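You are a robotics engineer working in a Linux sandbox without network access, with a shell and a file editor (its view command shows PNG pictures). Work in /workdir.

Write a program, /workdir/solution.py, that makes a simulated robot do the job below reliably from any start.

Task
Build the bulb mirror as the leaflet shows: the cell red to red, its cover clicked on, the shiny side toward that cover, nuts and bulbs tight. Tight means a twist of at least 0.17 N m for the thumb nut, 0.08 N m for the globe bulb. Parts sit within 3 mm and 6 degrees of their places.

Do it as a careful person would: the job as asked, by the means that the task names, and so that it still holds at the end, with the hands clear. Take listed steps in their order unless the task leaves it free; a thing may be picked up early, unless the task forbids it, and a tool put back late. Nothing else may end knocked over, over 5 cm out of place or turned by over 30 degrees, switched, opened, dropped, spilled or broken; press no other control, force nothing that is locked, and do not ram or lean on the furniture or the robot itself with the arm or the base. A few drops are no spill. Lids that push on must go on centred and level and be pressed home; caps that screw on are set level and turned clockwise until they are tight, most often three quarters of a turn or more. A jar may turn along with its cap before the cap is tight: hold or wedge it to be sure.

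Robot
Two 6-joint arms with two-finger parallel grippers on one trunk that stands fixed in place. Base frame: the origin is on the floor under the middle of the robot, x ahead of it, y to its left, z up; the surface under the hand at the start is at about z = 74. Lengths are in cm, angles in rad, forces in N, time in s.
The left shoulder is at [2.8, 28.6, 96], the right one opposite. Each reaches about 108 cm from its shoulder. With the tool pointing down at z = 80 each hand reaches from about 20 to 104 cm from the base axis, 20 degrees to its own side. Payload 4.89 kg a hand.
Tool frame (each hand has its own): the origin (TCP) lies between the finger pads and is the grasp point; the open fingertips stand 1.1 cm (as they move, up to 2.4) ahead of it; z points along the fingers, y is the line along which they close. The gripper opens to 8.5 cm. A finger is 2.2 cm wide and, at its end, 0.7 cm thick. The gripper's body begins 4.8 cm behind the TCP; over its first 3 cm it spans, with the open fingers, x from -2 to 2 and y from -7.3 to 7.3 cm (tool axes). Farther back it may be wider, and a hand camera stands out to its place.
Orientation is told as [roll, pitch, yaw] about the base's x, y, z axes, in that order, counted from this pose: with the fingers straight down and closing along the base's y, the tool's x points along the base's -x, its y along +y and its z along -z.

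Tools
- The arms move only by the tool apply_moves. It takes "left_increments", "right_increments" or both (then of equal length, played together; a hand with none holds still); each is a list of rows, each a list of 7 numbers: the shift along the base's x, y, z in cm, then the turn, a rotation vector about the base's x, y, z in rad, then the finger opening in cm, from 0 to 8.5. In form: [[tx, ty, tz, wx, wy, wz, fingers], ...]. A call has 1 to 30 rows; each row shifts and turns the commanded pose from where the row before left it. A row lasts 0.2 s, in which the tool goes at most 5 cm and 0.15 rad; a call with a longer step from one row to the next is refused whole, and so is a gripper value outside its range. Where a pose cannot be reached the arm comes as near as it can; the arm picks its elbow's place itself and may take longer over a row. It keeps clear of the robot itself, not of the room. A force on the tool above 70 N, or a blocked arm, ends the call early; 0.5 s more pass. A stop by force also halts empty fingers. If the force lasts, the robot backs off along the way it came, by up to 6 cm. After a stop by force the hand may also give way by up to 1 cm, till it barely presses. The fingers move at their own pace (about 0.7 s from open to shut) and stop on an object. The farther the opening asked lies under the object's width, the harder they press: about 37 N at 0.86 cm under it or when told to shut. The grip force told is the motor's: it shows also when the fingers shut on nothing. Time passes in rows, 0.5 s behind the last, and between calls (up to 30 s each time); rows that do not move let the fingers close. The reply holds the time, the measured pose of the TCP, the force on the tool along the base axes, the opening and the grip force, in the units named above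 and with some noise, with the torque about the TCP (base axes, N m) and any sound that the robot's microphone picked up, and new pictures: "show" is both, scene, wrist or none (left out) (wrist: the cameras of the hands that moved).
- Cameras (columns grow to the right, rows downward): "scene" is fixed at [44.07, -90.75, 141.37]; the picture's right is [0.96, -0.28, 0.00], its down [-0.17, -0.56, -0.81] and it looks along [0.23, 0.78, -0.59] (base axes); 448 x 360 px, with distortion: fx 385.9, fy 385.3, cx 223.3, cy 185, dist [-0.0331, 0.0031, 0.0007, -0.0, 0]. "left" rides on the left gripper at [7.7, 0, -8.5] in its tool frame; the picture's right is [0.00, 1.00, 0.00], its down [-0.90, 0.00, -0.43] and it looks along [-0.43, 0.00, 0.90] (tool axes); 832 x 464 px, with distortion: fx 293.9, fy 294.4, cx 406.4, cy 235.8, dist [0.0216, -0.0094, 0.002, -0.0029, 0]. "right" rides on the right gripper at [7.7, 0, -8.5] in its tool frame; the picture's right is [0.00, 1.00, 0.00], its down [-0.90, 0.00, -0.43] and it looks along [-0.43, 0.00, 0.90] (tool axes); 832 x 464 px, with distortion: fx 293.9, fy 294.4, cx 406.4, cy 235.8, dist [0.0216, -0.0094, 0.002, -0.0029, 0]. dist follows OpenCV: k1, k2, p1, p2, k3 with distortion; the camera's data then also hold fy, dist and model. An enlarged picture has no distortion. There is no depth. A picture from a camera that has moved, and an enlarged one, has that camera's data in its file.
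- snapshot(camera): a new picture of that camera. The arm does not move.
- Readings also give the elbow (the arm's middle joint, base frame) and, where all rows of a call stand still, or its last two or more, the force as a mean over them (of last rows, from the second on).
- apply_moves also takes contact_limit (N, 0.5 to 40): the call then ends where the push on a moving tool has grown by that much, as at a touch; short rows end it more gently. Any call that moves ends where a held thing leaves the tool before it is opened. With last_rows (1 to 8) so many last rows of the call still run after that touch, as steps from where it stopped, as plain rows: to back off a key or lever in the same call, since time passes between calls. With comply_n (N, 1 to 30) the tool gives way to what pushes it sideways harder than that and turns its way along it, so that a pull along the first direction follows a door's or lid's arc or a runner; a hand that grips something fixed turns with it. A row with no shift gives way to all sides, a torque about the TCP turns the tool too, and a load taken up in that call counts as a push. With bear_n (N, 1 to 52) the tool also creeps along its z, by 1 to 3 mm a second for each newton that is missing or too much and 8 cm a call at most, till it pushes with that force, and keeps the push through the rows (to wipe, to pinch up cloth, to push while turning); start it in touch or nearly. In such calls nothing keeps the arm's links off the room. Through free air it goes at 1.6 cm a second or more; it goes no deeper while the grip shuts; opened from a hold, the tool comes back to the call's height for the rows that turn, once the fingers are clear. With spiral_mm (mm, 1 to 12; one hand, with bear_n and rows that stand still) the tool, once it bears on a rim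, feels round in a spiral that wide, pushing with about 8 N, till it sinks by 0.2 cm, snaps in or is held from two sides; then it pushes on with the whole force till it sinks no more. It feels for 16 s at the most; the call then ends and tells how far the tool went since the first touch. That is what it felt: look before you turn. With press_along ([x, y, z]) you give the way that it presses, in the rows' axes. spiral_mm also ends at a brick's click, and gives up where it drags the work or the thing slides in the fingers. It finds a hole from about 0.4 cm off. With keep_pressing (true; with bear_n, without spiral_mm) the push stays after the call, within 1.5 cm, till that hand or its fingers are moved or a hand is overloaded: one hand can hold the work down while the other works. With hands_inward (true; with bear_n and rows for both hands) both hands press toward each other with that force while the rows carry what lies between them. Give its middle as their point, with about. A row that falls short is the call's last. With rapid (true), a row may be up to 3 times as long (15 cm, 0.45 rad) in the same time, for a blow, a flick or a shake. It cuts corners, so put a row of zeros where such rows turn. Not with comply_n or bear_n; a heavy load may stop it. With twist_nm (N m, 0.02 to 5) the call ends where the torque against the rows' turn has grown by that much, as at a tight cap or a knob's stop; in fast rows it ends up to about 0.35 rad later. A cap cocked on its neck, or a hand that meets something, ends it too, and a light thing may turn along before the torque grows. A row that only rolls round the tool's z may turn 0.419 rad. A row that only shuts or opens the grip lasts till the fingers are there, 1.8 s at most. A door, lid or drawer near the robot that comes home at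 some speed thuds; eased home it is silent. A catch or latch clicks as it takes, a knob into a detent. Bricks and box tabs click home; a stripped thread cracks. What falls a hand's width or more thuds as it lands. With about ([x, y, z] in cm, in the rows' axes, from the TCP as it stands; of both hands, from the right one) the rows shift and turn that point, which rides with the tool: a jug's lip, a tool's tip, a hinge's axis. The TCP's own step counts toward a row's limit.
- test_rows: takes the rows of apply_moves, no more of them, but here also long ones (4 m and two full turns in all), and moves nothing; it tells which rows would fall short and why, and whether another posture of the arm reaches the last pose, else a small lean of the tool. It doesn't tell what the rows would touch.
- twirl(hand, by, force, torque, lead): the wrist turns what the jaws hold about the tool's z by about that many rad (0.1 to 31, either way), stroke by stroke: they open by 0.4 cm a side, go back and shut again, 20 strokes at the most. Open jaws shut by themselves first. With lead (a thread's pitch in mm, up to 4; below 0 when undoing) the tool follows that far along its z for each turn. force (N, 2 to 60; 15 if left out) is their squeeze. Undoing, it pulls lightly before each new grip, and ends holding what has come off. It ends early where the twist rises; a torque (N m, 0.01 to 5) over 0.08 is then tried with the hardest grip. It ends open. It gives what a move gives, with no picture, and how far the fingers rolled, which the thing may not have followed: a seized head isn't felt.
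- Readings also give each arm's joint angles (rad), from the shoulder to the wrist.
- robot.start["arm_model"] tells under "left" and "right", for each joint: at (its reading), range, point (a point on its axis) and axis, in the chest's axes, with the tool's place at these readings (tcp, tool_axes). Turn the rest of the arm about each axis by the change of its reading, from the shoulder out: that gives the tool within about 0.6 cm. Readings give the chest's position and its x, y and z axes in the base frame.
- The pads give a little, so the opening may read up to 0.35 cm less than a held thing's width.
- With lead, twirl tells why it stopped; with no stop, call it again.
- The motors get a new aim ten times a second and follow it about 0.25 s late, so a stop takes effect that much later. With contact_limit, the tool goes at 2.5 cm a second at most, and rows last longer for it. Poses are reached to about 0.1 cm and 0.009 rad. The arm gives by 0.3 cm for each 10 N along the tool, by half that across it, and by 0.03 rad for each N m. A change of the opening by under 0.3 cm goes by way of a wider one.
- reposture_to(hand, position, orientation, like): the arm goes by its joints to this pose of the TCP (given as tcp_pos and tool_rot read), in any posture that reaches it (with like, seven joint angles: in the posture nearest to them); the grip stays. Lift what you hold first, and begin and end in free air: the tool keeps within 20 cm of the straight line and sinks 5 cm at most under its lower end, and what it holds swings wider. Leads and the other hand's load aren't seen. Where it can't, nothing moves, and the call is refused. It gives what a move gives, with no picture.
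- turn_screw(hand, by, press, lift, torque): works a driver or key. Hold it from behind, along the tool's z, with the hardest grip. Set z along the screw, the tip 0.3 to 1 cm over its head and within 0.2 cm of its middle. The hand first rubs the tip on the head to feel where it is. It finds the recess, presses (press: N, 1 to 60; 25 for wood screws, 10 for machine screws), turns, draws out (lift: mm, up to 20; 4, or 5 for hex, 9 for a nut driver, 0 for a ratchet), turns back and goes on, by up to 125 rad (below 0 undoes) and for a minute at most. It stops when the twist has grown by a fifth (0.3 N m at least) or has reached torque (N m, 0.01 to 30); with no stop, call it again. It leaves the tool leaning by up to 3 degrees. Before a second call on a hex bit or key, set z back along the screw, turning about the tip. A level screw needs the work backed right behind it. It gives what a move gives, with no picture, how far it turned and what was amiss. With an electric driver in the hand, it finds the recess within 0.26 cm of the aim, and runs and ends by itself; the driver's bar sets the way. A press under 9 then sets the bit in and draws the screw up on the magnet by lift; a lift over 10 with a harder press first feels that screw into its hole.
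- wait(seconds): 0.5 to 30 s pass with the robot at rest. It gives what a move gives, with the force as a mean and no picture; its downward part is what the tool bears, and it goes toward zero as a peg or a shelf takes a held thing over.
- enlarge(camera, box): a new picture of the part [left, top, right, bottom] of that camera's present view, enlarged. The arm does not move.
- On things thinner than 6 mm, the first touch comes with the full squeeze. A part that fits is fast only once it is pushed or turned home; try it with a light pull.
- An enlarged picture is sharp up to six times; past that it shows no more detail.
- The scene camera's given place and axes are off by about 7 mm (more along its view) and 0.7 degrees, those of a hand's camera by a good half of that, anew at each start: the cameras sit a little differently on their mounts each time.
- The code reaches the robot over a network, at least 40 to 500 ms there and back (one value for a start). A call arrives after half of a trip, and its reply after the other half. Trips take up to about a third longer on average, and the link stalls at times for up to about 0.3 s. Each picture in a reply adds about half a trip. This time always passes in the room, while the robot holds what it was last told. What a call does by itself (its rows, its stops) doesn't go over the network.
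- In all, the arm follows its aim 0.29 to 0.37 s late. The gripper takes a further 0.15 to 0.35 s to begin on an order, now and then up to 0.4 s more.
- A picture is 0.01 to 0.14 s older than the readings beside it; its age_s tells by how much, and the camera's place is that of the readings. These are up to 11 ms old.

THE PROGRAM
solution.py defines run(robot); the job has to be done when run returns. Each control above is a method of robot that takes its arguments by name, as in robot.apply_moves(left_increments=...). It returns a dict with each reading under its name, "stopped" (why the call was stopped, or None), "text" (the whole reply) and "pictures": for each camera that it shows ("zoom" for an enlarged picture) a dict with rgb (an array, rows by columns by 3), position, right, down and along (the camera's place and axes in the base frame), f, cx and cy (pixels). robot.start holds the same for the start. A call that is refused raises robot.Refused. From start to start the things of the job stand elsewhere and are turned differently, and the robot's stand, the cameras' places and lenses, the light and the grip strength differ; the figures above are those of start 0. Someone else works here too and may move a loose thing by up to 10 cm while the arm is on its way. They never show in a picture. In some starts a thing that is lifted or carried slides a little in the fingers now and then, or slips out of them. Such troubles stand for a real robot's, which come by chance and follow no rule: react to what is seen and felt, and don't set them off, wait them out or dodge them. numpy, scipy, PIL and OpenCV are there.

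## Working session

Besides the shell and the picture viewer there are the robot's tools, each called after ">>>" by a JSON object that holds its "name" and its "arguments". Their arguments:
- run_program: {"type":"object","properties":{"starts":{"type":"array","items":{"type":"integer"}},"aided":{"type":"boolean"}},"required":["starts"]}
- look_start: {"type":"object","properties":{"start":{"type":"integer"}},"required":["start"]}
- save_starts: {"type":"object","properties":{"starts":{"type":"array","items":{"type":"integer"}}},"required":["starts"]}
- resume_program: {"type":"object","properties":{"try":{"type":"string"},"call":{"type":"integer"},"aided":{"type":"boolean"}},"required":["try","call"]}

Start 0 reads:
time_s: 0.0
left_tcp_pos: [58.57, 15.65, 104.39]
left_tool_rot: [0.0, 0.0, 0.0]
left_force: [0.3, -0.6, 0.0]
left_moment: [-0.01, 0.0, -0.02]
left_grip_width: 8.52
left_finger_force: 0.0
left_joint angles: [0.236, 0.215, 0.0, 1.585, 1.801, 1.571, 0.236]
left_elbow: [14.63, 39.03, 137.4]
right_tcp_pos: [54.65, -29.09, 101.91]
right_tool_rot: [0.0, 0.0, 0.0]
right_force: [-0.6, -0.4, 0.4]
right_moment: [0.02, 0.02, 0.01]
right_grip_width: 8.51
right_finger_force: 0.0
right_joint angles: [-0.01, 0.031, 0.0, 1.861, 1.892, 1.571, -0.01]
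right_elbow: [7.21, -41.57, 138.3]
chest position: [-0.01, 0.01, 96.0]
chest axes: [[1.0, 0.0, 0.0], [0.0, 1.0, 0.0], [0.0, 0.0, 1.0]]
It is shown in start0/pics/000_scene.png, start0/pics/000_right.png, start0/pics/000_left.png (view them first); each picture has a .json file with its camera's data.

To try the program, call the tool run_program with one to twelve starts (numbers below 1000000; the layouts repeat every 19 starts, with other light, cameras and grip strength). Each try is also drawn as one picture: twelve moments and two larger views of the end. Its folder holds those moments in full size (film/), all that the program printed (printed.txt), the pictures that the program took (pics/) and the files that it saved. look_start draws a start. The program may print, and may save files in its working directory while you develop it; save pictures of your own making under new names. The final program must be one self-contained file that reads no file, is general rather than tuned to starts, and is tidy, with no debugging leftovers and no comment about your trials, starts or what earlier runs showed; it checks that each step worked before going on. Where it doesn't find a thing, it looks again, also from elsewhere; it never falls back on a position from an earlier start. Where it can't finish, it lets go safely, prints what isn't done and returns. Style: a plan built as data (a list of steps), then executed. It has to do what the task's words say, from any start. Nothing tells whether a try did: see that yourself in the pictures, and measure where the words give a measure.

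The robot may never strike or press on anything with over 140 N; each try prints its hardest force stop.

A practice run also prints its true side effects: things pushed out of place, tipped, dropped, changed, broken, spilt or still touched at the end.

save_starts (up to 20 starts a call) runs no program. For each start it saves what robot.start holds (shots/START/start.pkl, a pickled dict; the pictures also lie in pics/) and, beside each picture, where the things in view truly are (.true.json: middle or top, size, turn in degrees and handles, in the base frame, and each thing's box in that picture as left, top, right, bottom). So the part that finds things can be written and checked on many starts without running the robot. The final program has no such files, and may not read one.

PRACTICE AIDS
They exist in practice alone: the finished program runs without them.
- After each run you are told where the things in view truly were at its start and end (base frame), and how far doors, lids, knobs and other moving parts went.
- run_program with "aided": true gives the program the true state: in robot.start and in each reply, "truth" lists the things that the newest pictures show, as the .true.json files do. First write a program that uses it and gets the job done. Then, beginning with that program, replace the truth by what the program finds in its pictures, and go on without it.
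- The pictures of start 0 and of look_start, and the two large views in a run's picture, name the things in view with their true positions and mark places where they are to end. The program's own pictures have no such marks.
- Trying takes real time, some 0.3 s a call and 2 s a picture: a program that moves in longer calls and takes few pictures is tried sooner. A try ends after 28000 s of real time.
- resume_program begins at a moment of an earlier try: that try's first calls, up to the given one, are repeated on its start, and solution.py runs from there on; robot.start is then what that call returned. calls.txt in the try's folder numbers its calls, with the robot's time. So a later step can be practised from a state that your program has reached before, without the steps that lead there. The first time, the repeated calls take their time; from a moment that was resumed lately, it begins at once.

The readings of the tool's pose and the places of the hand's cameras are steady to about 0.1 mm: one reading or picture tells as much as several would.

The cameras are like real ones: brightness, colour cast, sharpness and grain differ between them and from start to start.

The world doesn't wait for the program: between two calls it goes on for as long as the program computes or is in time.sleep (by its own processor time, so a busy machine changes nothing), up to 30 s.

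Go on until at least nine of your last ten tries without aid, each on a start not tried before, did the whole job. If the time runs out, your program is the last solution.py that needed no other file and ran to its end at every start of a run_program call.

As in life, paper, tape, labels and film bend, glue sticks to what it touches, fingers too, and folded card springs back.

```bash
cd /workdir; ls -laR . | head -50; cat start0/pics/*.json; nproc; free -g; python3 -c "import cv2, scipy, numpy; print(cv2.__version__, scipy.__version__, numpy.__version__)"
```

```text
.:
total 16
drwxr-xr-x  4 agent agent 4096 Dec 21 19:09 .
drwxr-xr-x 22 root  root  4096 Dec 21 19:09 ..
drwxr-xr-x  2 agent agent 4096 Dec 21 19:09 pics
drwxr-xr-x  3 agent agent 4096 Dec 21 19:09 start0

./pics:
total 8
drwxr-xr-x 2 agent agent 4096 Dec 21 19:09 .
drwxr-xr-x 4 agent agent 4096 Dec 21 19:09 ..

./start0:
total 12
drwxr-xr-x 3 agent agent 4096 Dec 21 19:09 .
drwxr-xr-x 4 agent agent 4096 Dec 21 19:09 ..
drwxr-xr-x 2 agent agent 4096 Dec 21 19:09 pics

./start0/pics:
total 1136
drwxr-xr-x 2 agent agent   4096 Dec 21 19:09 .
drwxr-xr-x 3 agent agent   4096 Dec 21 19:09 ..
-rw-r--r-- 1 agent agent    271 Jan  1  1970 000_left.json
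-rw-r--r-- 1 agent agent 468183 Jan  1  1970 000_left.png
-rw-r--r-- 1 agent agent    271 Jan  1  1970 000_right.json
-rw-r--r-- 1 agent agent 436350 Jan  1  1970 000_right.png
-rw-r--r-- 1 agent agent    270 Jan  1  1970 000_scene.json
-rw-r--r-- 1 agent agent 232612 Jan  1  1970 000_scene.png
{"position": [50.85, 15.64, 112.88], "right": [0.0002, 1.0, 0.0003], "down": [0.9023, -0.0003, 0.4311], "along": [0.4311, 0.0003, -0.9023], "f": 293.9, "cx": 406.4, "cy": 235.8, "fy": 294.4, "dist": [0.0216, -0.0094, 0.002, -0.0029, 0], "model": "radial", "age_s": 0.024}{"position": [46.97, -29.07, 110.36], "right": [0.0005, 1.0, 0.001], "down": [0.9021, -0.0009, 0.4316], "along": [0.4316, 0.0007, -0.9021], "f": 293.9, "cx": 406.4, "cy": 235.8, "fy": 294.4, "dist": [0.0216, -0.0094, 0.002, -0.0029, 0], "model": "radial", "age_s": 0.037}{"position": [44.07, -90.75, 141.37], "right": [0.959, -0.2834, 0.0], "down": [-0.1661, -0.562, -0.8103], "along": [0.2297, 0.7771, -0.586], "f": 385.9, "cx": 223.3, "cy": 185.0, "fy": 385.3, "dist": [-0.0331, 0.0031, 0.0007, -0.0, 0], "model": "radial", "age_s": 0.099}2
               total        used        free      shared  buff/cache   available
Mem:               3           0           3           0           0           3
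Swap:              0           0           0
4.12.0 1.16.1 2.3.5
```

View /workdir/start0/pics/000_scene.png

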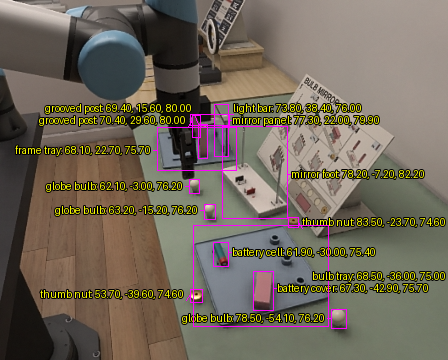

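View /workdir/start0/pics/000_right.png

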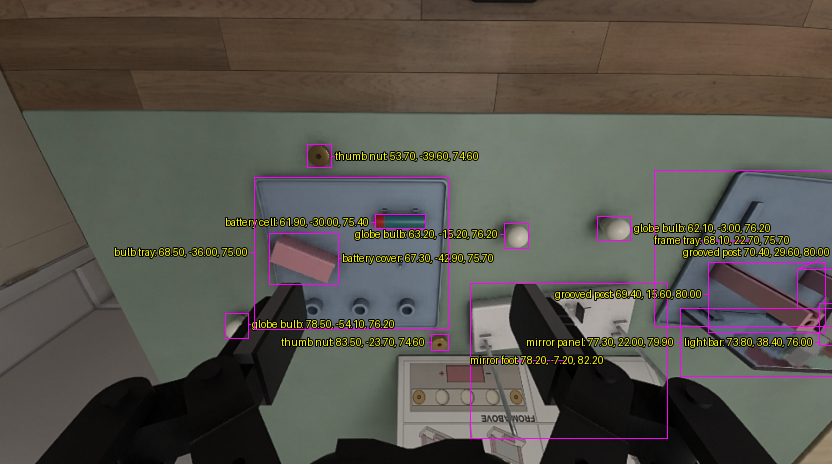

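View /workdir/start0/pics/000_left.png

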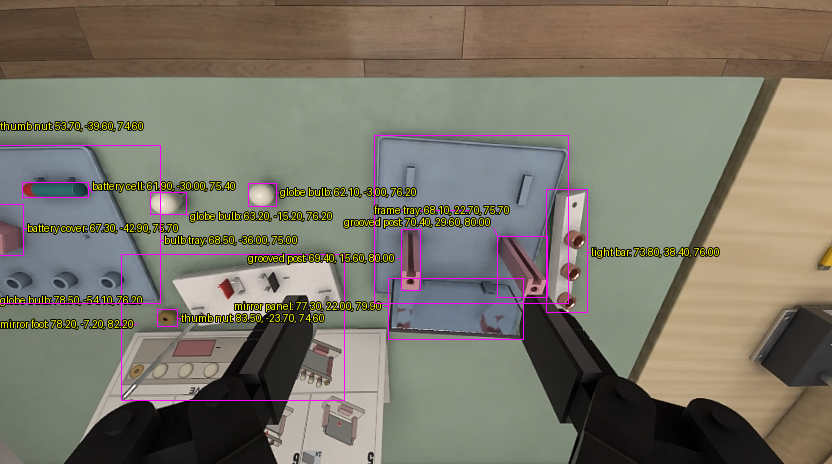

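>>> {"name": "save_starts", "arguments": {"starts": [0,1,2,3,4,5,6,7,8,9,10,11,12,13,14,15,16,17,18]}}

```text
shots/0: start.pkl, pics/000_scene.true.json, pics/000_right.true.json, pics/000_left.true.json
shots/1: start.pkl, pics/000_scene.true.json, pics/000_right.true.json, pics/000_left.true.json
shots/2: start.pkl, pics/000_scene.true.json, pics/000_right.true.json, pics/000_left.true.json
shots/3: start.pkl, pics/000_scene.true.json, pics/000_right.true.json, pics/000_left.true.json
shots/4: start.pkl, pics/000_scene.true.json, pics/000_right.true.json, pics/000_left.true.json
shots/5: start.pkl, pics/000_scene.true.json, pics/000_right.true.json, pics/000_left.true.json
shots/6: start.pkl, pics/000_scene.true.json, pics/000_right.true.json, pics/000_left.true.json
shots/7: start.pkl, pics/000_scene.true.json, pics/000_right.true.json, pics/000_left.true.json
shots/8: start.pkl, pics/000_scene.true.json, pics/000_right.true.json, pics/000_left.true.json
shots/9: start.pkl, pics/000_scene.true.json, pics/000_right.true.json, pics/000_left.true.json
shots/10: start.pkl, pics/000_scene.true.json, pics/000_right.true.json, pics/000_left.true.json
shots/11: start.pkl, pics/000_scene.true.json, pics/000_right.true.json, pics/000_left.true.json
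shots/12: start.pkl, pics/000_scene.true.json, pics/000_right.true.json, pics/000_left.true.json
shots/13: start.pkl, pics/000_scene.true.json, pics/000_right.true.json, pics/000_left.true.json
shots/14: start.pkl, pics/000_scene.true.json, pics/000_right.true.json, pics/000_left.true.json
shots/15: start.pkl, pics/000_scene.true.json, pics/000_right.true.json, pics/000_left.true.json
shots/16: start.pkl, pics/000_scene.true.json, pics/000_right.true.json, pics/000_left.true.json
shots/17: start.pkl, pics/000_scene.true.json, pics/000_right.true.json, pics/000_left.true.json
shots/18: start.pkl, pics/000_scene.true.json, pics/000_right.true.json, pics/000_left.true.json
```

>>> {"name": "look_start", "arguments": {"start": 1}}

```text
time_s: 0.0
left_tcp_pos: [63.04, 19.51, 104.71]
left_tool_rot: [0.0, 0.0, 0.0]
left_force: [-0.1, 0.0, 0.3]
left_moment: [0.01, 0.0, 0.03]
left_grip_width: 8.52
left_finger_force: 0.1
left_joint angles: [0.155, 0.272, 0.0, 1.504, 1.777, 1.571, 0.155]
left_elbow: [17.25, 39.43, 136.93]
right_tcp_pos: [58.6, -35.63, 100.25]
right_tool_rot: [0.0, 0.0, 0.0]
right_force: [0.0, 0.3, -0.4]
right_moment: [0.01, -0.04, 0.01]
right_grip_width: 8.54
right_finger_force: 0.0
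right_joint angles: [-0.136, 0.106, 0.0, 1.824, 1.93, 1.571, -0.136]
right_elbow: [10.68, -42.06, 138.16]
chest position: [-0.02, -0.0, 96.01]
chest axes: [[1.0, 0.0004, 0.0], [-0.0004, 1.0, 0.0], [0.0, 0.0, 1.0]]
pictures: runs/002_start1/pics/000_scene.png, runs/002_start1/pics/000_right.png, runs/002_start1/pics/000_left.png
```

```bash
cd /workdir; ls -R shots/0 runs; cat shots/0/pics/000_scene.true.json; echo; python3 -c "
import pickle
s=pickle.load(open('shots/0/start.pkl','rb'))
for k,v in s.items():
    if k=='pictures':
        for c,p in v.items():
            print(c,{a:(b if a!='rgb' else b.shape) for a,b in p.items()})
    else: print(k,repr(v))
"
```

```text
runs:
002_start1

runs/002_start1:
pics

runs/002_start1/pics:
000_left.json
000_left.png
000_right.json
000_right.png
000_scene.json
000_scene.png

shots/0:
pics
start.pkl

shots/0/pics:
000_left.json
000_left.png
000_left.true.json
000_right.json
000_right.png
000_right.true.json
000_scene.json
000_scene.png
000_scene.true.json
{"time_s": 0.0, "things": [{"name": "mirror foot", "centre": [78.2, -7.2, 82.2], "size": [23.6, 9.0, 16.3], "yaw": -81.0, "tilt": 0, "foot_top_z": [74.0, 90.3], "box": [222, 126, 287, 218]}, {"name": "grooved post", "centre": [70.4, 29.6, 80.0], "size": [2.4, 2.0, 11.0], "yaw": 176.0, "tilt": 0, "foot_top_z": [74.5, 85.5], "box": [192, 115, 200, 137]}, {"name": "grooved post", "centre": [69.4, 15.6, 80.0], "size": [2.4, 2.0, 11.0], "yaw": 176.0, "tilt": 0, "foot_top_z": [74.5, 85.5], "box": [198, 124, 207, 158]}, {"name": "mirror panel", "centre": [77.3, 22.0, 79.9], "size": [18.3, 0.5, 10.9], "yaw": -94.0, "tilt": 0, "foot_top_z": [74.5, 85.4], "box": [214, 104, 228, 156]}, {"name": "light bar", "centre": [73.8, 38.4, 76.0], "size": [22.8, 3.0, 3.2], "yaw": 7.0, "tilt": 18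, "foot_top_z": [74.0, 78.0], "box": [190, 114, 229, 125]}, {"name": "battery cell", "centre": [61.9, -30.0, 75.4], "size": [6.5, 1.8, 1.8], "yaw": -90.0, "tilt": 11, "foot_top_z": [74.3, 76.5], "box": [213, 242, 228, 266]}, {"name": "battery cover", "centre": [67.3, -42.9, 75.7], "size": [8.0, 3.3, 2.5], "yaw": 64.0, "tilt": 0, "foot_top_z": [74.5, 77.0], "box": [253, 271, 273, 310]}, {"name": "thumb nut", "centre": [83.5, -23.7, 74.6], "size": [2.4, 2.4, 1.3], "yaw": -27.0, "tilt": 0, "foot_top_z": [74.0, 75.3], "box": [288, 217, 298, 227]}, {"name": "thumb nut", "centre": [53.7, -39.6, 74.6], "size": [2.4, 2.4, 1.3], "yaw": -7.0, "tilt": 0, "foot_top_z": [74.0, 75.3], "box": [190, 289, 202, 302]}, {"name": "globe bulb", "centre": [62.1, -3.0, 76.2], "size": [2.8, 2.8, 4.5], "yaw": -156.0, "tilt": 0, "foot_top_z": [74.0, 78.5], "box": [189, 179, 199, 193]}, {"name": "globe bulb", "centre": [63.2, -15.2, 76.2], "size": [2.8, 2.8, 4.5], "yaw": -21.0, "tilt": 0, "foot_top_z": [74.0, 78.5], "box": [204, 204, 215, 219]}, {"name": "globe bulb", "centre": [78.5, -54.1, 76.2], "size": [2.8, 2.8, 4.5], "yaw": 57.0, "tilt": 0, "foot_top_z": [74.0, 78.5], "box": [331, 309, 346, 328]}, {"name": "bulb tray", "centre": [68.5, -36.0, 75.0], "size": [24.0, 24.0, 2.0], "yaw": -90.0, "tilt": 0, "foot_top_z": [74.0, 76.0], "box": [193, 225, 328, 326]}, {"name": "frame tray", "centre": [68.1, 22.7, 75.7], "size": [24.0, 24.0, 3.5], "yaw": -94.0, "tilt": 0, "foot_top_z": [74.0, 77.5], "box": [157, 127, 236, 170]}]}
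stopped None
text 'time_s: 0.0\nleft_tcp_pos: [58.57, 15.65, 104.39]\nleft_tool_rot: [0.0, 0.0, 0.0]\nleft_force: [0.3, -0.6, 0.0]\nleft_moment: [-0.01, 0.0, -0.02]\nleft_grip_width: 8.52\nleft_finger_force: 0.0\nleft_joint angles: [0.236, 0.215, 0.0, 1.585, 1.801, 1.571, 0.236]\nleft_elbow: [14.63, 39.03, 137.4]\nright_tcp_pos: [54.65, -29.09, 101.91]\nright_tool_rot: [0.0, 0.0, 0.0]\nright_force: [-0.6, -0.4, 0.4]\nright_moment: [0.02, 0.02, 0.01]\nright_grip_width: 8.51\nright_finger_force: 0.0\nright_joint angles: [-0.01, 0.031, 0.0, 1.861, 1.892, 1.571, -0.01]\nright_elbow: [7.21, -41.57, 138.3]\nchest position: [-0.01, 0.01, 96.0]\nchest axes: [[1.0, 0.0, 0.0], [0.0, 1.0, 0.0], [0.0, 0.0, 1.0]]'
time_s 0.0
left_tcp_pos [58.57, 15.65, 104.39]
left_tool_rot [0.0, 0.0, 0.0]
left_force [0.3, -0.6, 0.0]
left_moment [-0.01, 0.0, -0.02]
left_grip_width 8.52
left_finger_force 0.0
left_joint angles [0.236, 0.215, 0.0, 1.585, 1.801, 1.571, 0.236]
left_elbow [14.63, 39.03, 137.4]
right_tcp_pos [54.65, -29.09, 101.91]
right_tool_rot [0.0, 0.0, 0.0]
right_force [-0.6, -0.4, 0.4]
right_moment [0.02, 0.02, 0.01]
right_grip_width 8.51
right_finger_force 0.0
right_joint angles [-0.01, 0.031, 0.0, 1.861, 1.892, 1.571, -0.01]
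right_elbow [7.21, -41.57, 138.3]
chest position [-0.01, 0.01, 96.0]
chest axes [[1.0, 0.0, 0.0], [0.0, 1.0, 0.0], [0.0, 0.0, 1.0]]
scene {'position': array([ 44.07, -90.75, 141.37]), 'right': array([ 0.959 , -0.2834,  0.    ]), 'down': array([-0.1661, -0.562 , -0.8103]), 'along': array([ 0.2297,  0.7771, -0.586 ]), 'f': 385.9, 'cx': 223.3, 'cy': 185.0, 'fy': 385.3, 'dist': array([-0.0331,  0.0031,  0.0007, -0.    ,  0.    ]), 'model': 'radial', 'age_s': 0.099, 'rgb': (360, 448, 3)}
right {'position': array([ 46.97, -29.07, 110.36]), 'right': array([5.e-04, 1.e+00, 1.e-03]), 'down': array([ 9.021e-01, -9.000e-04,  4.316e-01]), 'along': array([ 4.316e-01,  7.000e-04, -9.021e-01]), 'f': 293.9, 'cx': 406.4, 'cy': 235.8, 'fy': 294.4, 'dist': array([ 0.0216, -0.0094,  0.002 , -0.0029,  0.    ]), 'model': 'radial', 'age_s': 0.037, 'rgb': (464, 832, 3)}
left {'position': array([ 50.85,  15.64, 112.88]), 'right': array([2.e-04, 1.e+00, 3.e-04]), 'down': array([ 9.023e-01, -3.000e-04,  4.311e-01]), 'along': array([ 4.311e-01,  3.000e-04, -9.023e-01]), 'f': 293.9, 'cx': 406.4, 'cy': 235.8, 'fy': 294.4, 'dist': array([ 0.0216, -0.0094,  0.002 , -0.0029,  0.    ]), 'model': 'radial', 'age_s': 0.024, 'rgb': (464, 832, 3)}
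arm_model {'left': {'at': [0.23475, 0.21537, 0.0, 1.58511, 1.80031, 1.57027, 0.23475], 'range': [[-2.96706, 2.96706], [-1.65806, 1.95477], [0.0, 0.0], [0.03491, 2.86234], [-1.15192, 4.76475], [-2.96706, 2.96706], [-3.05433, 3.05433]], 'point': [[6.0, 42.0, 0.0], [2.79, 28.58, 0.0], [2.79, 28.58, 0.0], [14.67, 39.21, 41.52], [51.79, 30.33, 32.6], [48.84, 17.98, 32.6], [58.56, 15.65, 22.6]], 'axis': [[0.0, 0.0, -1.0], [0.2326, 0.9726, 0.0], [0.0, 0.0, 0.0], [0.2326, 0.9726, 0.0], [-0.2326, -0.9726, 0.0], [0.9726, -0.2326, -0.0001], [0.0002, 0.0005, 1.0]], 'slides': [False, False, False, False, False, False, False], 'tcp': [58.56, 15.64, 8.39], 'tool_axes': [[-1.0, 0.0, 0.0002], [0.0, 1.0, -0.0005], [-0.0002, -0.0005, -1.0]]}, 'right': {'at': [-0.00995, 0.03124, 0.0, 1.86017, 1.89141, 1.5708, -0.00995], 'range': [[-2.96706, 2.96706], [-1.65806, 1.95477], [0.0, 0.0], [0.03491, 2.86234], [-1.15192, 4.76475], [-2.96706, 2.96706], [-3.05433, 3.05433]], 'point': [[6.0, -42.0, 0.0], [6.14, -28.2, 0.0], [6.14, -28.2, 0.0], [7.34, -41.31, 42.48], [44.54, -41.68, 30.12], [44.66, -28.98, 30.12], [54.66, -29.08, 20.12]], 'axis': [[0.0, 0.0, 1.0], [0.0099, 1.0, 0.0], [0.0, 0.0, 0.0], [0.0099, 1.0, 0.0], [-0.0099, -1.0, 0.0], [-1.0, 0.0099, 0.0], [0.0, 0.0, -1.0]], 'slides': [False, False, False, False, False, False, False], 'tcp': [54.66, -29.08, 5.92], 'tool_axes': [[-1.0, 0.0, 0.0], [0.0, 1.0, 0.0], [0.0, 0.0, -1.0]]}}
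```

View /workdir/runs/002_start1/pics/000_scene.png

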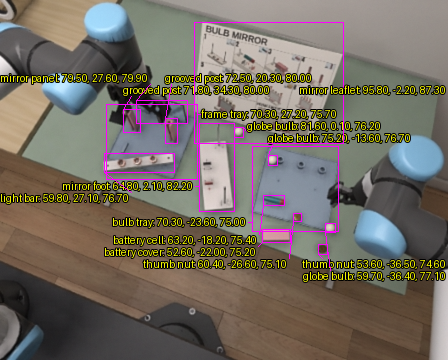

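View /workdir/runs/002_start1/pics/000_left.png

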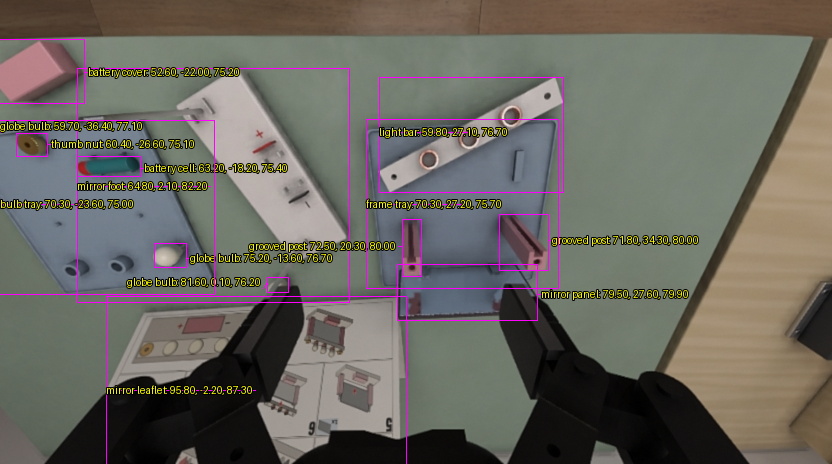

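```bash
cd /workdir; mkdir -p dev tmp; cat > dev/tab.py <<'E'
import json,pickle,sys,numpy as np
for s in map(int,sys.argv[1:]):
    T={}
    for c in ['scene','left','right']:
        for t in json.load(open(f'shots/{s}/pics/000_{c}.true.json'))['things']:
            T[(t['name'],tuple(t['centre']))]=t
    st=pickle.load(open(f'shots/{s}/start.pkl','rb'))
    print('== start',s,'L',st['left_tcp_pos'],'R',st['right_tcp_pos'],'scene',st['scene']['position'] if 'scene' in st else st['pictures']['scene']['position'], st['chest position'])
    for k in sorted(T):
        t=T[k]; print('  ',t['name'].ljust(15),t['centre'],t['yaw'],t['tilt'],t['foot_top_z'], t['size'] if s==0 or 'leaf' in t['name'] else '',{a:b for a,b in t.items() if a not in('name','centre','yaw','tilt','foot_top_z','size','box')} or '')
E
python3 dev/tab.py $(seq 0 18)
python3 - <<'E'
import cv2,numpy as np
ims=[cv2.imread(f'/workdir/shots/{s}/pics/000_scene.png') for s in range(19)]
print([i.shape for i in ims])
ims=[cv2.resize(i,(448,360)) for i in ims]+[np.zeros((360,448,3),np.uint8)]
cv2.imwrite('/workdir/tmp/scenes.png',np.vstack([np.hstack(ims[r*4:r*4+4]) for r in range(5)]))
E
```

```text
== start 0 L [58.57, 15.65, 104.39] R [54.65, -29.09, 101.91] scene [ 44.07 -90.75 141.37] [-0.01, 0.01, 96.0]
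   battery cell    [61.9, -30.0, 75.4] -90.0 11 [74.3, 76.5] [6.5, 1.8, 1.8] 
   battery cover   [67.3, -42.9, 75.7] 64.0 0 [74.5, 77.0] [8.0, 3.3, 2.5] 
   bulb tray       [68.5, -36.0, 75.0] -90.0 0 [74.0, 76.0] [24.0, 24.0, 2.0] 
   frame tray      [68.1, 22.7, 75.7] -94.0 0 [74.0, 77.5] [24.0, 24.0, 3.5] 
   globe bulb      [62.1, -3.0, 76.2] -156.0 0 [74.0, 78.5] [2.8, 2.8, 4.5] 
   globe bulb      [63.2, -15.2, 76.2] -21.0 0 [74.0, 78.5] [2.8, 2.8, 4.5] 
   globe bulb      [78.5, -54.1, 76.2] 57.0 0 [74.0, 78.5] [2.8, 2.8, 4.5] 
   grooved post    [69.4, 15.6, 80.0] 176.0 0 [74.5, 85.5] [2.4, 2.0, 11.0] 
   grooved post    [70.4, 29.6, 80.0] 176.0 0 [74.5, 85.5] [2.4, 2.0, 11.0] 
   light bar       [73.8, 38.4, 76.0] 7.0 18 [74.0, 78.0] [22.8, 3.0, 3.2] 
   mirror foot     [78.2, -7.2, 82.2] -81.0 0 [74.0, 90.3] [23.6, 9.0, 16.3] 
   mirror panel    [77.3, 22.0, 79.9] -94.0 0 [74.5, 85.4] [18.3, 0.5, 10.9] 
   thumb nut       [53.7, -39.6, 74.6] -7.0 0 [74.0, 75.3] [2.4, 2.4, 1.3] 
   thumb nut       [83.5, -23.7, 74.6] -27.0 0 [74.0, 75.3] [2.4, 2.4, 1.3] 
== start 1 L [63.04, 19.51, 104.71] R [58.6, -35.63, 100.25] scene [ 27.24 -14.96 174.83] [-0.02, -0.0, 96.01]
   battery cell    [63.2, -18.2, 75.4] -85.0 11 [74.3, 76.5]  
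   battery cover   [52.6, -22.0, 75.2] 111.0 0 [74.0, 76.5]  
   bulb tray       [70.3, -23.6, 75.0] -85.0 0 [74.0, 76.0]  
   frame tray      [70.3, 27.2, 75.7] -87.0 0 [74.0, 77.5]  
   globe bulb      [59.7, -36.4, 77.1] -20.0 0 [74.9, 79.4]  
   globe bulb      [75.2, -13.6, 76.7] -4.0 0 [74.5, 79.0]  
   globe bulb      [81.6, 0.1, 76.2] -92.0 0 [74.0, 78.5]  
   grooved post    [71.8, 34.3, 80.0] -177.0 0 [74.5, 85.5]  
   grooved post    [72.5, 20.3, 80.0] -177.0 0 [74.5, 85.5]  
   light bar       [59.8, 27.1, 76.7] -63.0 6 [74.4, 78.9]  
   mirror foot     [64.8, 2.1, 82.2] -154.0 0 [74.0, 90.3]  
   mirror leaflet  [95.8, -2.2, 87.3] -87.0 0 [74.0, 100.5] [42.0, 19.3, 26.5] 
   mirror panel    [79.5, 27.6, 79.9] -87.0 0 [74.5, 85.4]  
   thumb nut       [53.6, -36.5, 74.6] -124.0 0 [74.0, 75.3]  
   thumb nut       [60.4, -26.6, 75.1] -99.0 0 [74.5, 75.8]  
== start 2 L [53.7, 35.34, 101.79] R [55.65, -6.6, 103.37] scene [ 15.71  14.27 173.03] [-0.0, 0.01, 96.0]
   battery cell    [53.0, -17.8, 75.4] -96.0 11 [74.3, 76.5]  
   battery cover   [46.7, -3.6, 75.2] -29.0 0 [74.0, 76.5]  
   bulb tray       [59.0, -24.4, 75.0] -96.0 0 [74.0, 76.0]  
   frame tray      [60.7, 37.8, 75.7] -94.0 0 [74.0, 77.5]  
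   globe bulb      [51.2, 8.9, 76.2] -116.0 0 [74.0, 78.5]  
   globe bulb      [67.7, -20.7, 76.7] -86.0 0 [74.5, 79.0]  
   globe bulb      [68.8, -1.3, 76.2] -175.0 0 [74.0, 78.5]  
   grooved post    [62.0, 30.7, 80.0] 176.0 0 [74.5, 85.5]  
   grooved post    [62.9, 44.7, 80.0] 176.0 0 [74.5, 85.5]  
   light bar       [50.7, 35.5, 76.7] -90.0 10 [74.9, 78.6]  
   mirror foot     [60.5, 7.0, 82.2] -90.0 0 [74.0, 90.3]  
   mirror leaflet  [84.7, 4.8, 87.3] -90.0 0 [74.0, 100.5] [42.0, 19.3, 26.5] 
   mirror panel    [69.8, 37.3, 79.9] -94.0 0 [74.5, 85.4]  
   thumb nut       [61.8, -7.5, 74.6] 84.0 0 [74.0, 75.3]  
   thumb nut       [68.7, -12.2, 74.9] 70.0 20 [73.8, 76.0]  
== start 3 L [55.05, 10.6, 103.59] R [46.69, -38.62, 106.1] scene [  1.7  -76.23 144.68] [-0.0, -0.01, 96.02]
   battery cell    [41.9, -30.0, 75.4] -90.0 11 [74.3, 76.5]  
   battery cover   [45.4, -53.8, 75.2] -87.0 0 [74.0, 76.5]  
   bulb tray       [48.5, -36.0, 75.0] -90.0 0 [74.0, 76.0]  
   frame tray      [49.3, 22.1, 75.7] -97.0 0 [74.0, 77.5]  
   globe bulb      [31.6, -16.8, 76.2] -176.0 0 [74.0, 78.5]  
   globe bulb      [64.1, -42.0, 76.2] 110.0 0 [74.0, 78.5]  
   globe bulb      [78.0, -35.8, 76.2] 173.0 0 [74.0, 78.5]  
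   grooved post    [50.2, 15.0, 80.0] 173.0 0 [74.5, 85.5]  
   grooved post    [52.0, 28.8, 80.0] 173.0 0 [74.5, 85.5]  
   light bar       [38.2, 13.5, 76.7] 69.0 6 [74.0, 79.4]  
   mirror foot     [56.1, -10.3, 82.2] 94.0 0 [74.0, 90.3]  
   mirror leaflet  [75.4, -4.9, 87.3] -92.0 0 [74.0, 100.5] [42.0, 19.3, 26.5] 
   mirror panel    [58.4, 20.9, 79.9] -97.0 0 [74.5, 85.4]  
   thumb nut       [39.4, -50.8, 74.6] -177.0 0 [74.0, 75.3]  
   thumb nut       [58.9, -33.4, 75.1] 12.0 0 [74.5, 75.8]  
== start 4 L [61.78, 34.06, 108.22] R [66.42, -32.53, 102.03] scene [ 28.08 -43.63 161.36] [-0.0, 0.02, 96.0]
   battery cell    [51.9, -20.0, 75.4] -90.0 11 [74.3, 76.5]  
   battery cover   [54.3, -30.3, 75.7] 123.0 0 [74.5, 77.0]  
   bulb tray       [58.5, -26.0, 75.0] -90.0 0 [74.0, 76.0]  
   frame tray      [57.8, 28.8, 75.7] -94.0 0 [74.0, 77.5]  
   globe bulb      [47.3, 0.9, 76.2] -65.0 0 [74.0, 78.5]  
   globe bulb      [63.1, -24.2, 76.7] -77.0 0 [74.5, 79.0]  
   globe bulb      [71.5, -16.2, 76.2] 100.0 0 [74.0, 78.5]  
   grooved post    [59.1, 21.7, 80.0] 176.0 0 [74.5, 85.5]  
   grooved post    [60.1, 35.7, 80.0] 176.0 0 [74.5, 85.5]  
   light bar       [46.7, 21.2, 76.7] 59.0 6 [74.4, 79.0]  
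   mirror foot     [61.2, 1.8, 82.2] -93.0 0 [74.0, 90.3]  
   mirror leaflet  [85.8, -1.3, 87.3] -86.0 0 [74.0, 100.5] [42.0, 19.3, 26.5] 
   mirror panel    [67.0, 28.2, 79.9] -94.0 0 [74.5, 85.4]  
   thumb nut       [52.0, -7.0, 74.6] 7.0 0 [74.0, 75.3]  
   thumb nut       [66.7, -29.6, 75.1] 169.0 0 [74.5, 75.8]  
== start 5 L [70.02, 32.04, 101.26] R [53.47, -16.79, 103.61] scene [  1.77 -79.94 153.57] [0.01, 0.0, 95.99]
   battery cell    [46.9, -15.0, 75.4] -90.0 11 [74.3, 76.5]  
   battery cover   [67.4, -8.4, 75.2] -78.0 0 [74.0, 76.5]  
   bulb tray       [53.5, -21.0, 75.0] -90.0 0 [74.0, 76.0]  
   frame tray      [55.1, 34.9, 75.7] -94.0 0 [74.0, 77.5]  
   globe bulb      [39.9, -3.9, 76.2] -172.0 0 [74.0, 78.5]  
   globe bulb      [58.0, -19.6, 76.7] 172.0 0 [74.5, 79.0]  
   globe bulb      [73.7, -21.0, 76.2] -146.0 0 [74.0, 78.5]  
   grooved post    [56.4, 27.8, 80.0] 176.0 0 [74.5, 85.5]  
   grooved post    [57.3, 41.7, 80.0] 176.0 0 [74.5, 85.5]  
   light bar       [41.8, 28.7, 76.4] -65.0 7 [74.0, 78.8]  
   mirror foot     [56.6, 5.8, 82.2] -95.0 0 [74.0, 90.3]  
   mirror leaflet  [81.0, 7.0, 87.3] -90.0 0 [74.0, 100.5] [42.0, 19.3, 26.5] 
   mirror panel    [64.2, 34.3, 79.9] -94.0 0 [74.5, 85.4]  
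   thumb nut       [39.4, -21.5, 74.6] 12.0 0 [74.0, 75.3]  
   thumb nut       [46.6, 5.6, 74.6] 4.0 0 [74.0, 75.3]  
== start 6 L [65.26, 32.79, 103.66] R [52.38, -19.95, 101.3] scene [ 10.04 -76.55 144.27] [-0.01, 0.01, 95.98]
   battery cell    [41.9, -20.0, 75.4] -90.0 11 [74.3, 76.5]  
   battery cover   [39.7, -30.6, 75.7] -89.0 0 [74.5, 77.0]  
   bulb tray       [48.5, -26.0, 75.0] -90.0 0 [74.0, 76.0]  
   frame tray      [47.6, 32.4, 75.7] -81.0 0 [74.0, 77.5]  
   globe bulb      [48.6, -27.3, 76.7] 64.0 0 [74.5, 79.0]  
   globe bulb      [53.1, -13.2, 76.2] 54.0 0 [74.0, 78.5]  
   globe bulb      [66.5, -41.8, 76.2] -144.0 0 [74.0, 78.5]  
   grooved post    [48.3, 39.6, 80.0] -171.0 0 [74.5, 85.5]  
   grooved post    [50.4, 25.8, 80.0] -171.0 0 [74.5, 85.5]  
   light bar       [41.3, 47.2, 75.6] -160.0 0 [74.0, 77.2]  
   mirror foot     [42.5, 5.7, 82.2] 174.0 0 [74.0, 90.3]  
   mirror leaflet  [75.0, -5.1, 87.3] -85.0 0 [74.0, 100.5] [42.0, 19.3, 26.5] 
   mirror panel    [56.7, 33.8, 79.9] -81.0 0 [74.5, 85.4]  
   thumb nut       [37.4, -5.4, 74.6] 174.0 0 [74.0, 75.3]  
   thumb nut       [57.9, -4.0, 74.6] 174.0 0 [74.0, 75.3]  
== start 7 L [52.75, 36.51, 101.97] R [63.16, -19.59, 104.82] scene [ 28.49  88.47 141.11] [-0.02, -0.01, 95.99]
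   battery cell    [61.9, -10.0, 75.4] -90.0 11 [74.3, 76.5]  
   battery cover   [52.7, -11.3, 75.2] 65.0 0 [74.0, 76.5]  
   bulb tray       [68.5, -16.0, 75.0] -90.0 0 [74.0, 76.0]  
   frame tray      [70.1, 42.6, 75.7] -83.0 0 [74.0, 77.5]  
   globe bulb      [76.0, -31.1, 76.2] -2.0 0 [74.0, 78.5]  
   globe bulb      [79.2, 7.7, 76.2] -61.0 0 [74.0, 78.5]  
   globe bulb      [94.0, -18.1, 76.2] 3.0 0 [74.0, 78.5]  
   grooved post    [71.0, 49.8, 80.0] -173.0 0 [74.5, 85.5]  
   grooved post    [72.8, 35.9, 80.0] -173.0 0 [74.5, 85.5]  
   light bar       [73.8, 57.6, 75.6] 180.0 0 [74.0, 77.2]  
   mirror foot     [61.3, 14.1, 82.2] -58.0 0 [74.0, 90.3]  
   mirror panel    [79.2, 43.8, 79.9] -83.0 0 [74.5, 85.4]  
   thumb nut       [61.2, -26.6, 75.2] -149.0 3 [74.5, 75.9]  
   thumb nut       [81.6, 13.5, 74.6] 56.0 0 [74.0, 75.3]  
== start 8 L [71.89, 24.79, 98.56] R [56.3, -26.03, 103.45] scene [ 17.63  13.71 217.45] [0.0, 0.01, 95.99]
   battery cell    [51.9, -20.0, 75.4] -90.0 11 [74.3, 76.5]  
   battery cover   [42.6, -33.0, 75.2] -95.0 0 [74.0, 76.5]  
   bulb tray       [58.5, -26.0, 75.0] -90.0 0 [74.0, 76.0]  
   frame tray      [59.4, 32.4, 75.7] -84.0 0 [74.0, 77.5]  
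   globe bulb      [43.2, -23.8, 76.2] -32.0 0 [74.0, 78.5]  
   globe bulb      [59.8, -27.1, 76.7] 5.0 0 [74.5, 79.0]  
   globe bulb      [81.5, -34.5, 75.2] -96.0 75 [72.9, 77.5]  
   grooved post    [60.5, 39.6, 80.0] -174.0 0 [74.5, 85.5]  
   grooved post    [62.0, 25.6, 80.0] -174.0 0 [74.5, 85.5]  
   light bar       [52.4, 16.5, 76.4] -90.0 4 [74.0, 78.8]  
   mirror foot     [64.8, 0.3, 82.2] -75.0 0 [74.0, 90.3]  
   mirror leaflet  [86.1, 6.7, 87.3] -95.0 0 [74.0, 100.5] [42.0, 19.3, 26.5] 
   mirror panel    [68.6, 33.4, 79.9] -84.0 0 [74.5, 85.4]  
   thumb nut       [46.1, -7.2, 74.6] -2.0 0 [74.0, 75.3]  
   thumb nut       [55.3, -42.4, 74.6] 40.0 0 [74.0, 75.3]  
== start 9 L [67.61, 23.99, 102.42] R [59.54, -24.33, 103.68] scene [ 16.37  68.74 144.26] [0.0, -0.01, 95.99]
   battery cell    [51.9, -15.0, 75.4] -90.0 11 [74.3, 76.5]  
   battery cover   [57.8, -23.4, 75.7] -30.0 0 [74.5, 77.0]  
   bulb tray       [58.5, -21.0, 75.0] -90.0 0 [74.0, 76.0]  
   frame tray      [60.6, 37.5, 75.7] -90.0 0 [74.0, 77.5]  
   globe bulb      [57.1, -30.6, 76.7] 23.0 0 [74.5, 79.0]  
   globe bulb      [58.6, -38.6, 76.2] 176.0 0 [74.0, 78.5]  
   globe bulb      [76.1, -21.0, 76.2] -87.0 0 [74.0, 78.5]  
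   grooved post    [62.3, 44.5, 80.0] -180.0 0 [74.5, 85.5]  
   grooved post    [62.4, 30.5, 80.0] -180.0 0 [74.5, 85.5]  
   light bar       [61.7, 17.3, 75.6] -167.0 0 [74.0, 77.2]  
   mirror foot     [53.7, 3.3, 82.2] 159.0 0 [74.0, 90.3]  
   mirror leaflet  [86.3, 10.9, 87.3] -92.0 0 [74.0, 100.5] [42.0, 19.3, 26.5] 
   mirror panel    [69.8, 37.6, 79.9] -90.0 0 [74.5, 85.4]  
   thumb nut       [42.9, -22.0, 74.6] -151.0 0 [74.0, 75.3]  
   thumb nut       [71.2, 9.4, 74.6] 34.0 0 [74.0, 75.3]  
== start 10 L [64.99, 26.77, 106.91] R [72.19, -33.31, 99.22] scene [ 25.82 -69.75 140.28] [-0.0, -0.01, 95.99]
   battery cell    [51.9, -20.0, 75.4] -90.0 11 [74.3, 76.5]  
   battery cover   [60.4, -8.7, 75.2] -63.0 0 [74.0, 76.5]  
   bulb tray       [58.5, -26.0, 75.0] -90.0 0 [74.0, 76.0]  
   frame tray      [59.5, 28.5, 75.7] -87.0 0 [74.0, 77.5]  
   globe bulb      [50.3, -38.9, 76.2] 98.0 0 [74.0, 78.5]  
   globe bulb      [52.2, -10.5, 76.2] 54.0 0 [74.0, 78.5]  
   globe bulb      [74.7, -20.0, 76.2] 108.0 0 [74.0, 78.5]  
   grooved post    [60.9, 35.6, 80.0] -177.0 0 [74.5, 85.5]  
   grooved post    [61.6, 21.6, 80.0] -177.0 0 [74.5, 85.5]  
   light bar       [48.5, 28.8, 76.6] 131.0 4 [74.4, 78.8]  
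   mirror foot     [55.3, 3.0, 82.2] -177.0 0 [74.0, 90.3]  
   mirror leaflet  [84.6, 5.6, 87.3] -89.0 0 [74.0, 100.5] [42.0, 19.3, 26.5] 
   mirror panel    [68.6, 29.0, 79.9] -87.0 0 [74.5, 85.4]  
   thumb nut       [43.3, -13.7, 74.6] -64.0 0 [74.0, 75.3]  
   thumb nut       [78.1, -28.3, 74.6] 168.0 0 [74.0, 75.3]  
== start 11 L [59.58, 31.39, 107.56] R [56.31, -19.82, 107.87] scene [  4.61 -61.98 136.6 ] [-0.0, 0.0, 96.01]
   battery cell    [47.0, -19.0, 75.4] -90.0 11 [74.3, 76.5]  
   battery cover   [53.5, -32.1, 75.7] 5.0 0 [74.5, 77.0]  
   bulb tray       [53.7, -25.0, 75.0] -90.0 0 [74.0, 76.0]  
   frame tray      [52.6, 31.6, 75.7] -76.0 0 [74.0, 77.5]  
   globe bulb      [40.4, -7.1, 76.2] 134.0 0 [74.0, 78.5]  
   globe bulb      [56.1, -26.9, 76.7] 156.0 0 [74.5, 79.0]  
   globe bulb      [66.1, 7.4, 76.2] 92.0 0 [74.0, 78.5]  
   grooved post    [52.6, 38.8, 80.0] -166.0 0 [74.5, 85.5]  
   grooved post    [56.1, 25.3, 80.0] -166.0 0 [74.5, 85.5]  
   light bar       [43.6, 24.7, 76.7] -36.0 6 [74.1, 79.2]  
   mirror foot     [56.2, 1.1, 82.2] -92.0 0 [74.0, 90.3]  
   mirror leaflet  [79.9, -6.4, 87.3] -89.0 0 [74.0, 100.5] [42.0, 19.3, 26.5] 
   mirror panel    [61.5, 33.9, 79.9] -76.0 0 [74.5, 85.4]  
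   thumb nut       [37.6, -13.6, 74.6] 153.0 0 [74.0, 75.3]  
   thumb nut       [42.9, -22.8, 75.2] -179.0 4 [74.5, 75.9]  
== start 12 L [65.39, 16.24, 101.49] R [54.2, -32.96, 103.82] scene [ 19.44  67.   142.15] [-0.01, -0.01, 95.99]
   battery cell    [46.9, -25.0, 75.4] -90.0 11 [74.3, 76.5]  
   battery cover   [42.0, -47.8, 75.2] -173.0 0 [74.0, 76.5]  
   bulb tray       [53.5, -31.0, 75.0] -90.0 0 [74.0, 76.0]  
   frame tray      [54.9, 25.5, 75.7] -92.0 0 [74.0, 77.5]  
   globe bulb      [38.1, -25.1, 76.2] 77.0 0 [74.0, 78.5]  
   globe bulb      [54.1, -29.8, 76.7] 146.0 0 [74.5, 79.0]  
   globe bulb      [63.9, -33.2, 76.7] 144.0 0 [74.5, 79.0]  
   grooved post    [56.5, 18.5, 80.0] 178.0 0 [74.5, 85.5]  
   grooved post    [57.0, 32.4, 80.0] 178.0 0 [74.5, 85.5]  
   light bar       [48.5, 25.8, 76.9] -92.0 0 [75.3, 78.5]  
   mirror foot     [51.1, -1.9, 82.2] 32.0 0 [74.0, 90.3]  
   mirror leaflet  [80.9, -11.4, 87.3] -101.0 0 [74.0, 100.5] [42.0, 19.3, 26.5] 
   mirror panel    [64.1, 25.2, 79.9] -92.0 0 [74.5, 85.4]  
   thumb nut       [38.2, -32.7, 74.6] 34.0 0 [74.0, 75.3]  
   thumb nut       [55.8, -47.4, 74.6] -88.0 0 [74.0, 75.3]  
== start 13 L [67.61, 34.06, 109.02] R [66.7, -26.93, 106.98] scene [ 15.87  15.1  182.  ] [0.02, 0.01, 96.01]
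   battery cell    [52.1, -9.4, 75.4] -88.0 11 [74.3, 76.5]  
   battery cover   [54.8, -37.3, 75.2] 169.0 0 [74.0, 76.5]  
   bulb tray       [59.0, -15.1, 75.0] -88.0 0 [74.0, 76.0]  
   frame tray      [59.5, 42.0, 75.7] -84.0 0 [74.0, 77.5]  
   globe bulb      [43.3, -23.9, 76.2] -171.0 0 [74.0, 78.5]  
   globe bulb      [47.7, -6.6, 75.8] -83.0 81 [73.5, 78.1]  
   globe bulb      [52.3, -17.4, 76.7] 84.0 0 [74.5, 79.0]  
   grooved post    [60.7, 49.1, 80.0] -174.0 0 [74.5, 85.5]  
   grooved post    [62.0, 35.2, 80.0] -174.0 0 [74.5, 85.5]  
   light bar       [52.2, 20.0, 76.1] -100.0 3 [74.0, 78.2]  
   mirror foot     [65.3, 11.1, 82.2] 86.0 0 [74.0, 90.3]  
   mirror leaflet  [85.8, 8.4, 87.3] -91.0 0 [74.0, 100.5] [42.0, 19.3, 26.5] 
   mirror panel    [68.7, 42.8, 79.9] -84.0 0 [74.5, 85.4]  
   thumb nut       [49.7, 0.9, 74.6] -9.0 0 [74.0, 75.3]  
   thumb nut       [80.9, -29.4, 74.6] -132.0 0 [74.0, 75.3]  
== start 14 L [68.37, 24.38, 100.02] R [58.85, -41.83, 99.55] scene [ 12.18  30.8  164.58] [0.01, -0.01, 96.01]
   battery cell    [46.9, -30.0, 75.4] -90.0 11 [74.3, 76.5]  
   battery cover   [52.8, -41.6, 75.7] 116.0 0 [74.5, 77.0]  
   bulb tray       [53.5, -36.0, 75.0] -90.0 0 [74.0, 76.0]  
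   frame tray      [55.6, 22.4, 75.7] -92.0 0 [74.0, 77.5]  
   globe bulb      [51.5, -50.7, 76.2] 20.0 0 [74.0, 78.5]  
   globe bulb      [65.9, -5.4, 76.2] 116.0 0 [74.0, 78.5]  
   globe bulb      [68.7, -37.1, 76.2] 98.0 0 [74.0, 78.5]  
   grooved post    [57.1, 15.3, 80.0] 178.0 0 [74.5, 85.5]  
   grooved post    [57.7, 29.3, 80.0] 178.0 0 [74.5, 85.5]  
   light bar       [42.6, 6.5, 76.0] -72.0 18 [74.0, 78.0]  
   mirror foot     [55.5, -8.0, 82.2] -90.0 0 [74.0, 90.3]  
   mirror leaflet  [80.7, -3.6, 87.3] -89.0 0 [74.0, 100.5] [42.0, 19.3, 26.5] 
   mirror panel    [64.8, 22.0, 79.9] -92.0 0 [74.5, 85.4]  
   thumb nut       [46.4, -15.9, 74.6] -43.0 0 [74.0, 75.3]  
   thumb nut       [65.9, -49.0, 74.9] 151.0 21 [73.6, 76.1]  
== start 15 L [64.11, 8.47, 100.99] R [66.77, -37.98, 107.91] scene [ 10.89  76.55 106.97] [0.01, -0.0, 96.0]
   battery cell    [41.9, -30.0, 75.4] -90.0 11 [74.3, 76.5]  
   battery cover   [56.0, -43.6, 75.7] -87.0 0 [74.5, 77.0]  
   bulb tray       [48.5, -36.0, 75.0] -90.0 0 [74.0, 76.0]  
   frame tray      [49.3, 20.4, 75.7] -73.0 0 [74.0, 77.5]  
   globe bulb      [34.4, -30.4, 76.2] -58.0 0 [74.0, 78.5]  
   globe bulb      [47.7, -18.0, 76.2] -133.0 0 [74.0, 78.5]  
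   globe bulb      [65.4, -38.2, 76.2] 91.0 0 [74.0, 78.5]  
   grooved post    [49.0, 27.6, 80.0] -163.0 0 [74.5, 85.5]  
   grooved post    [53.1, 14.2, 80.0] -163.0 0 [74.5, 85.5]  
   light bar       [40.8, 12.8, 76.4] -83.0 4 [74.5, 78.4]  
   mirror foot     [49.5, -6.2, 82.2] -174.0 0 [74.0, 90.3]  
   mirror leaflet  [76.0, -8.0, 87.3] -90.0 0 [74.0, 100.5] [42.0, 19.3, 26.5] 
   mirror panel    [58.1, 23.1, 79.9] -73.0 0 [74.5, 85.4]  
   thumb nut       [36.9, -19.3, 74.6] 127.0 0 [74.0, 75.3]  
   thumb nut       [64.2, -52.0, 74.6] 120.0 0 [74.0, 75.3]  
== start 16 L [48.01, 28.9, 109.04] R [54.62, -12.65, 100.3] scene [ 18.25  80.73 143.95] [0.0, 0.02, 96.01]
   battery cell    [47.4, -13.6, 75.4] -88.0 11 [74.3, 76.5]  
   battery cover   [47.6, -25.1, 75.7] -88.0 0 [74.5, 77.0]  
   bulb tray       [54.3, -19.4, 75.0] -88.0 0 [74.0, 76.0]  
   frame tray      [53.2, 37.4, 75.7] -98.0 0 [74.0, 77.5]  
   globe bulb      [37.6, -6.5, 76.2] -114.0 0 [74.0, 78.5]  
   globe bulb      [42.3, 11.1, 76.2] 31.0 0 [74.0, 78.5]  
   globe bulb      [73.7, -19.7, 76.2] -10.0 0 [74.0, 78.5]  
   grooved post    [54.1, 30.2, 80.0] 172.0 0 [74.5, 85.5]  
   grooved post    [55.9, 44.1, 80.0] 172.0 0 [74.5, 85.5]  
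   light bar       [38.7, 41.2, 75.6] -103.0 0 [74.0, 77.2]  
   mirror foot     [59.1, 9.1, 82.2] 55.0 0 [74.0, 90.3]  
   mirror leaflet  [81.0, 7.0, 87.3] -90.0 0 [74.0, 100.5] [42.0, 19.3, 26.5] 
   mirror panel    [62.3, 36.2, 79.9] -98.0 0 [74.5, 85.4]  
   thumb nut       [50.4, -34.0, 74.6] 118.0 0 [74.0, 75.3]  
   thumb nut       [64.8, -10.5, 75.2] -25.0 3 [74.4, 75.9]  
== start 17 L [56.03, 1.71, 104.18] R [48.18, -45.17, 107.41] scene [ 11.24  98.29 157.2 ] [-0.0, -0.02, 96.0]
   battery cell    [48.0, -30.6, 75.4] -91.0 11 [74.3, 76.5]  
   battery cover   [48.4, -40.1, 75.7] 39.0 0 [74.5, 77.0]  
   bulb tray       [54.6, -36.6, 75.0] -91.0 0 [74.0, 76.0]  
   frame tray      [53.1, 21.7, 75.7] -89.0 0 [74.0, 77.5]  
   globe bulb      [38.0, -35.7, 76.2] -72.0 0 [74.0, 78.5]  
   globe bulb      [64.3, -43.3, 76.7] 66.0 0 [74.5, 79.0]  
   globe bulb      [66.9, -54.7, 76.2] 95.0 0 [74.0, 78.5]  
   grooved post    [54.7, 28.8, 80.0] -179.0 0 [74.5, 85.5]  
   grooved post    [55.0, 14.8, 80.0] -179.0 0 [74.5, 85.5]  
   light bar       [43.5, 18.5, 76.7] 67.0 4 [74.6, 78.7]  
   mirror foot     [53.4, -15.9, 82.2] 177.0 0 [74.0, 90.3]  
   mirror leaflet  [80.9, 1.3, 87.3] -88.0 0 [74.0, 100.5] [42.0, 19.3, 26.5] 
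   mirror panel    [62.3, 21.9, 79.9] -89.0 0 [74.5, 85.4]  
   thumb nut       [43.7, -31.6, 75.2] -172.0 4 [74.5, 75.9]  
   thumb nut       [65.2, -7.1, 74.6] -179.0 0 [74.0, 75.3]  
== start 18 L [52.09, 20.71, 107.26] R [61.06, -31.72, 101.9] scene [  2.09 -66.36 139.47] [0.01, 0.01, 96.0]
   battery cell    [58.7, -28.7, 75.4] -95.0 11 [74.3, 76.5]  
   battery cover   [47.9, -33.6, 75.2] -98.0 0 [74.0, 76.5]  
   bulb tray       [64.8, -35.3, 75.0] -95.0 0 [74.0, 76.0]  
   frame tray      [65.5, 23.0, 75.7] -92.0 0 [74.0, 77.5]  
   globe bulb      [48.2, -7.4, 76.2] -85.0 0 [74.0, 78.5]  
   globe bulb      [53.7, -8.0, 76.2] 115.0 0 [74.0, 78.5]  
   globe bulb      [75.4, -10.4, 76.2] 1.0 0 [74.0, 78.5]  
   grooved post    [67.1, 15.9, 80.0] 178.0 0 [74.5, 85.5]  
   grooved post    [67.4, 29.9, 80.0] 178.0 0 [74.5, 85.5]  
   light bar       [62.3, 27.0, 76.6] 92.0 14 [74.5, 78.8]  
   mirror foot     [64.6, -7.3, 82.2] -82.0 0 [74.0, 90.3]  
   mirror leaflet  [90.2, -8.3, 87.3] -93.0 0 [74.0, 100.5] [42.0, 19.3, 26.5] 
   mirror panel    [74.7, 22.7, 79.9] -92.0 0 [74.5, 85.4]  
   thumb nut       [54.3, -15.5, 74.6] 37.0 0 [74.0, 75.3]  
   thumb nut       [57.0, -47.8, 74.9] 167.0 19 [73.8, 75.9]  
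[(360, 448, 3), (360, 448, 3), (360, 448, 3), (360, 448, 3), (360, 448, 3), (360, 448, 3), (360, 448, 3), (360, 448, 3), (360, 448, 3), (360, 448, 3), (360, 448, 3), (360, 448, 3), (360, 448, 3), (360, 448, 3), (360, 448, 3), (360, 448, 3), (360, 448, 3), (360, 448, 3), (360, 448, 3)]
```

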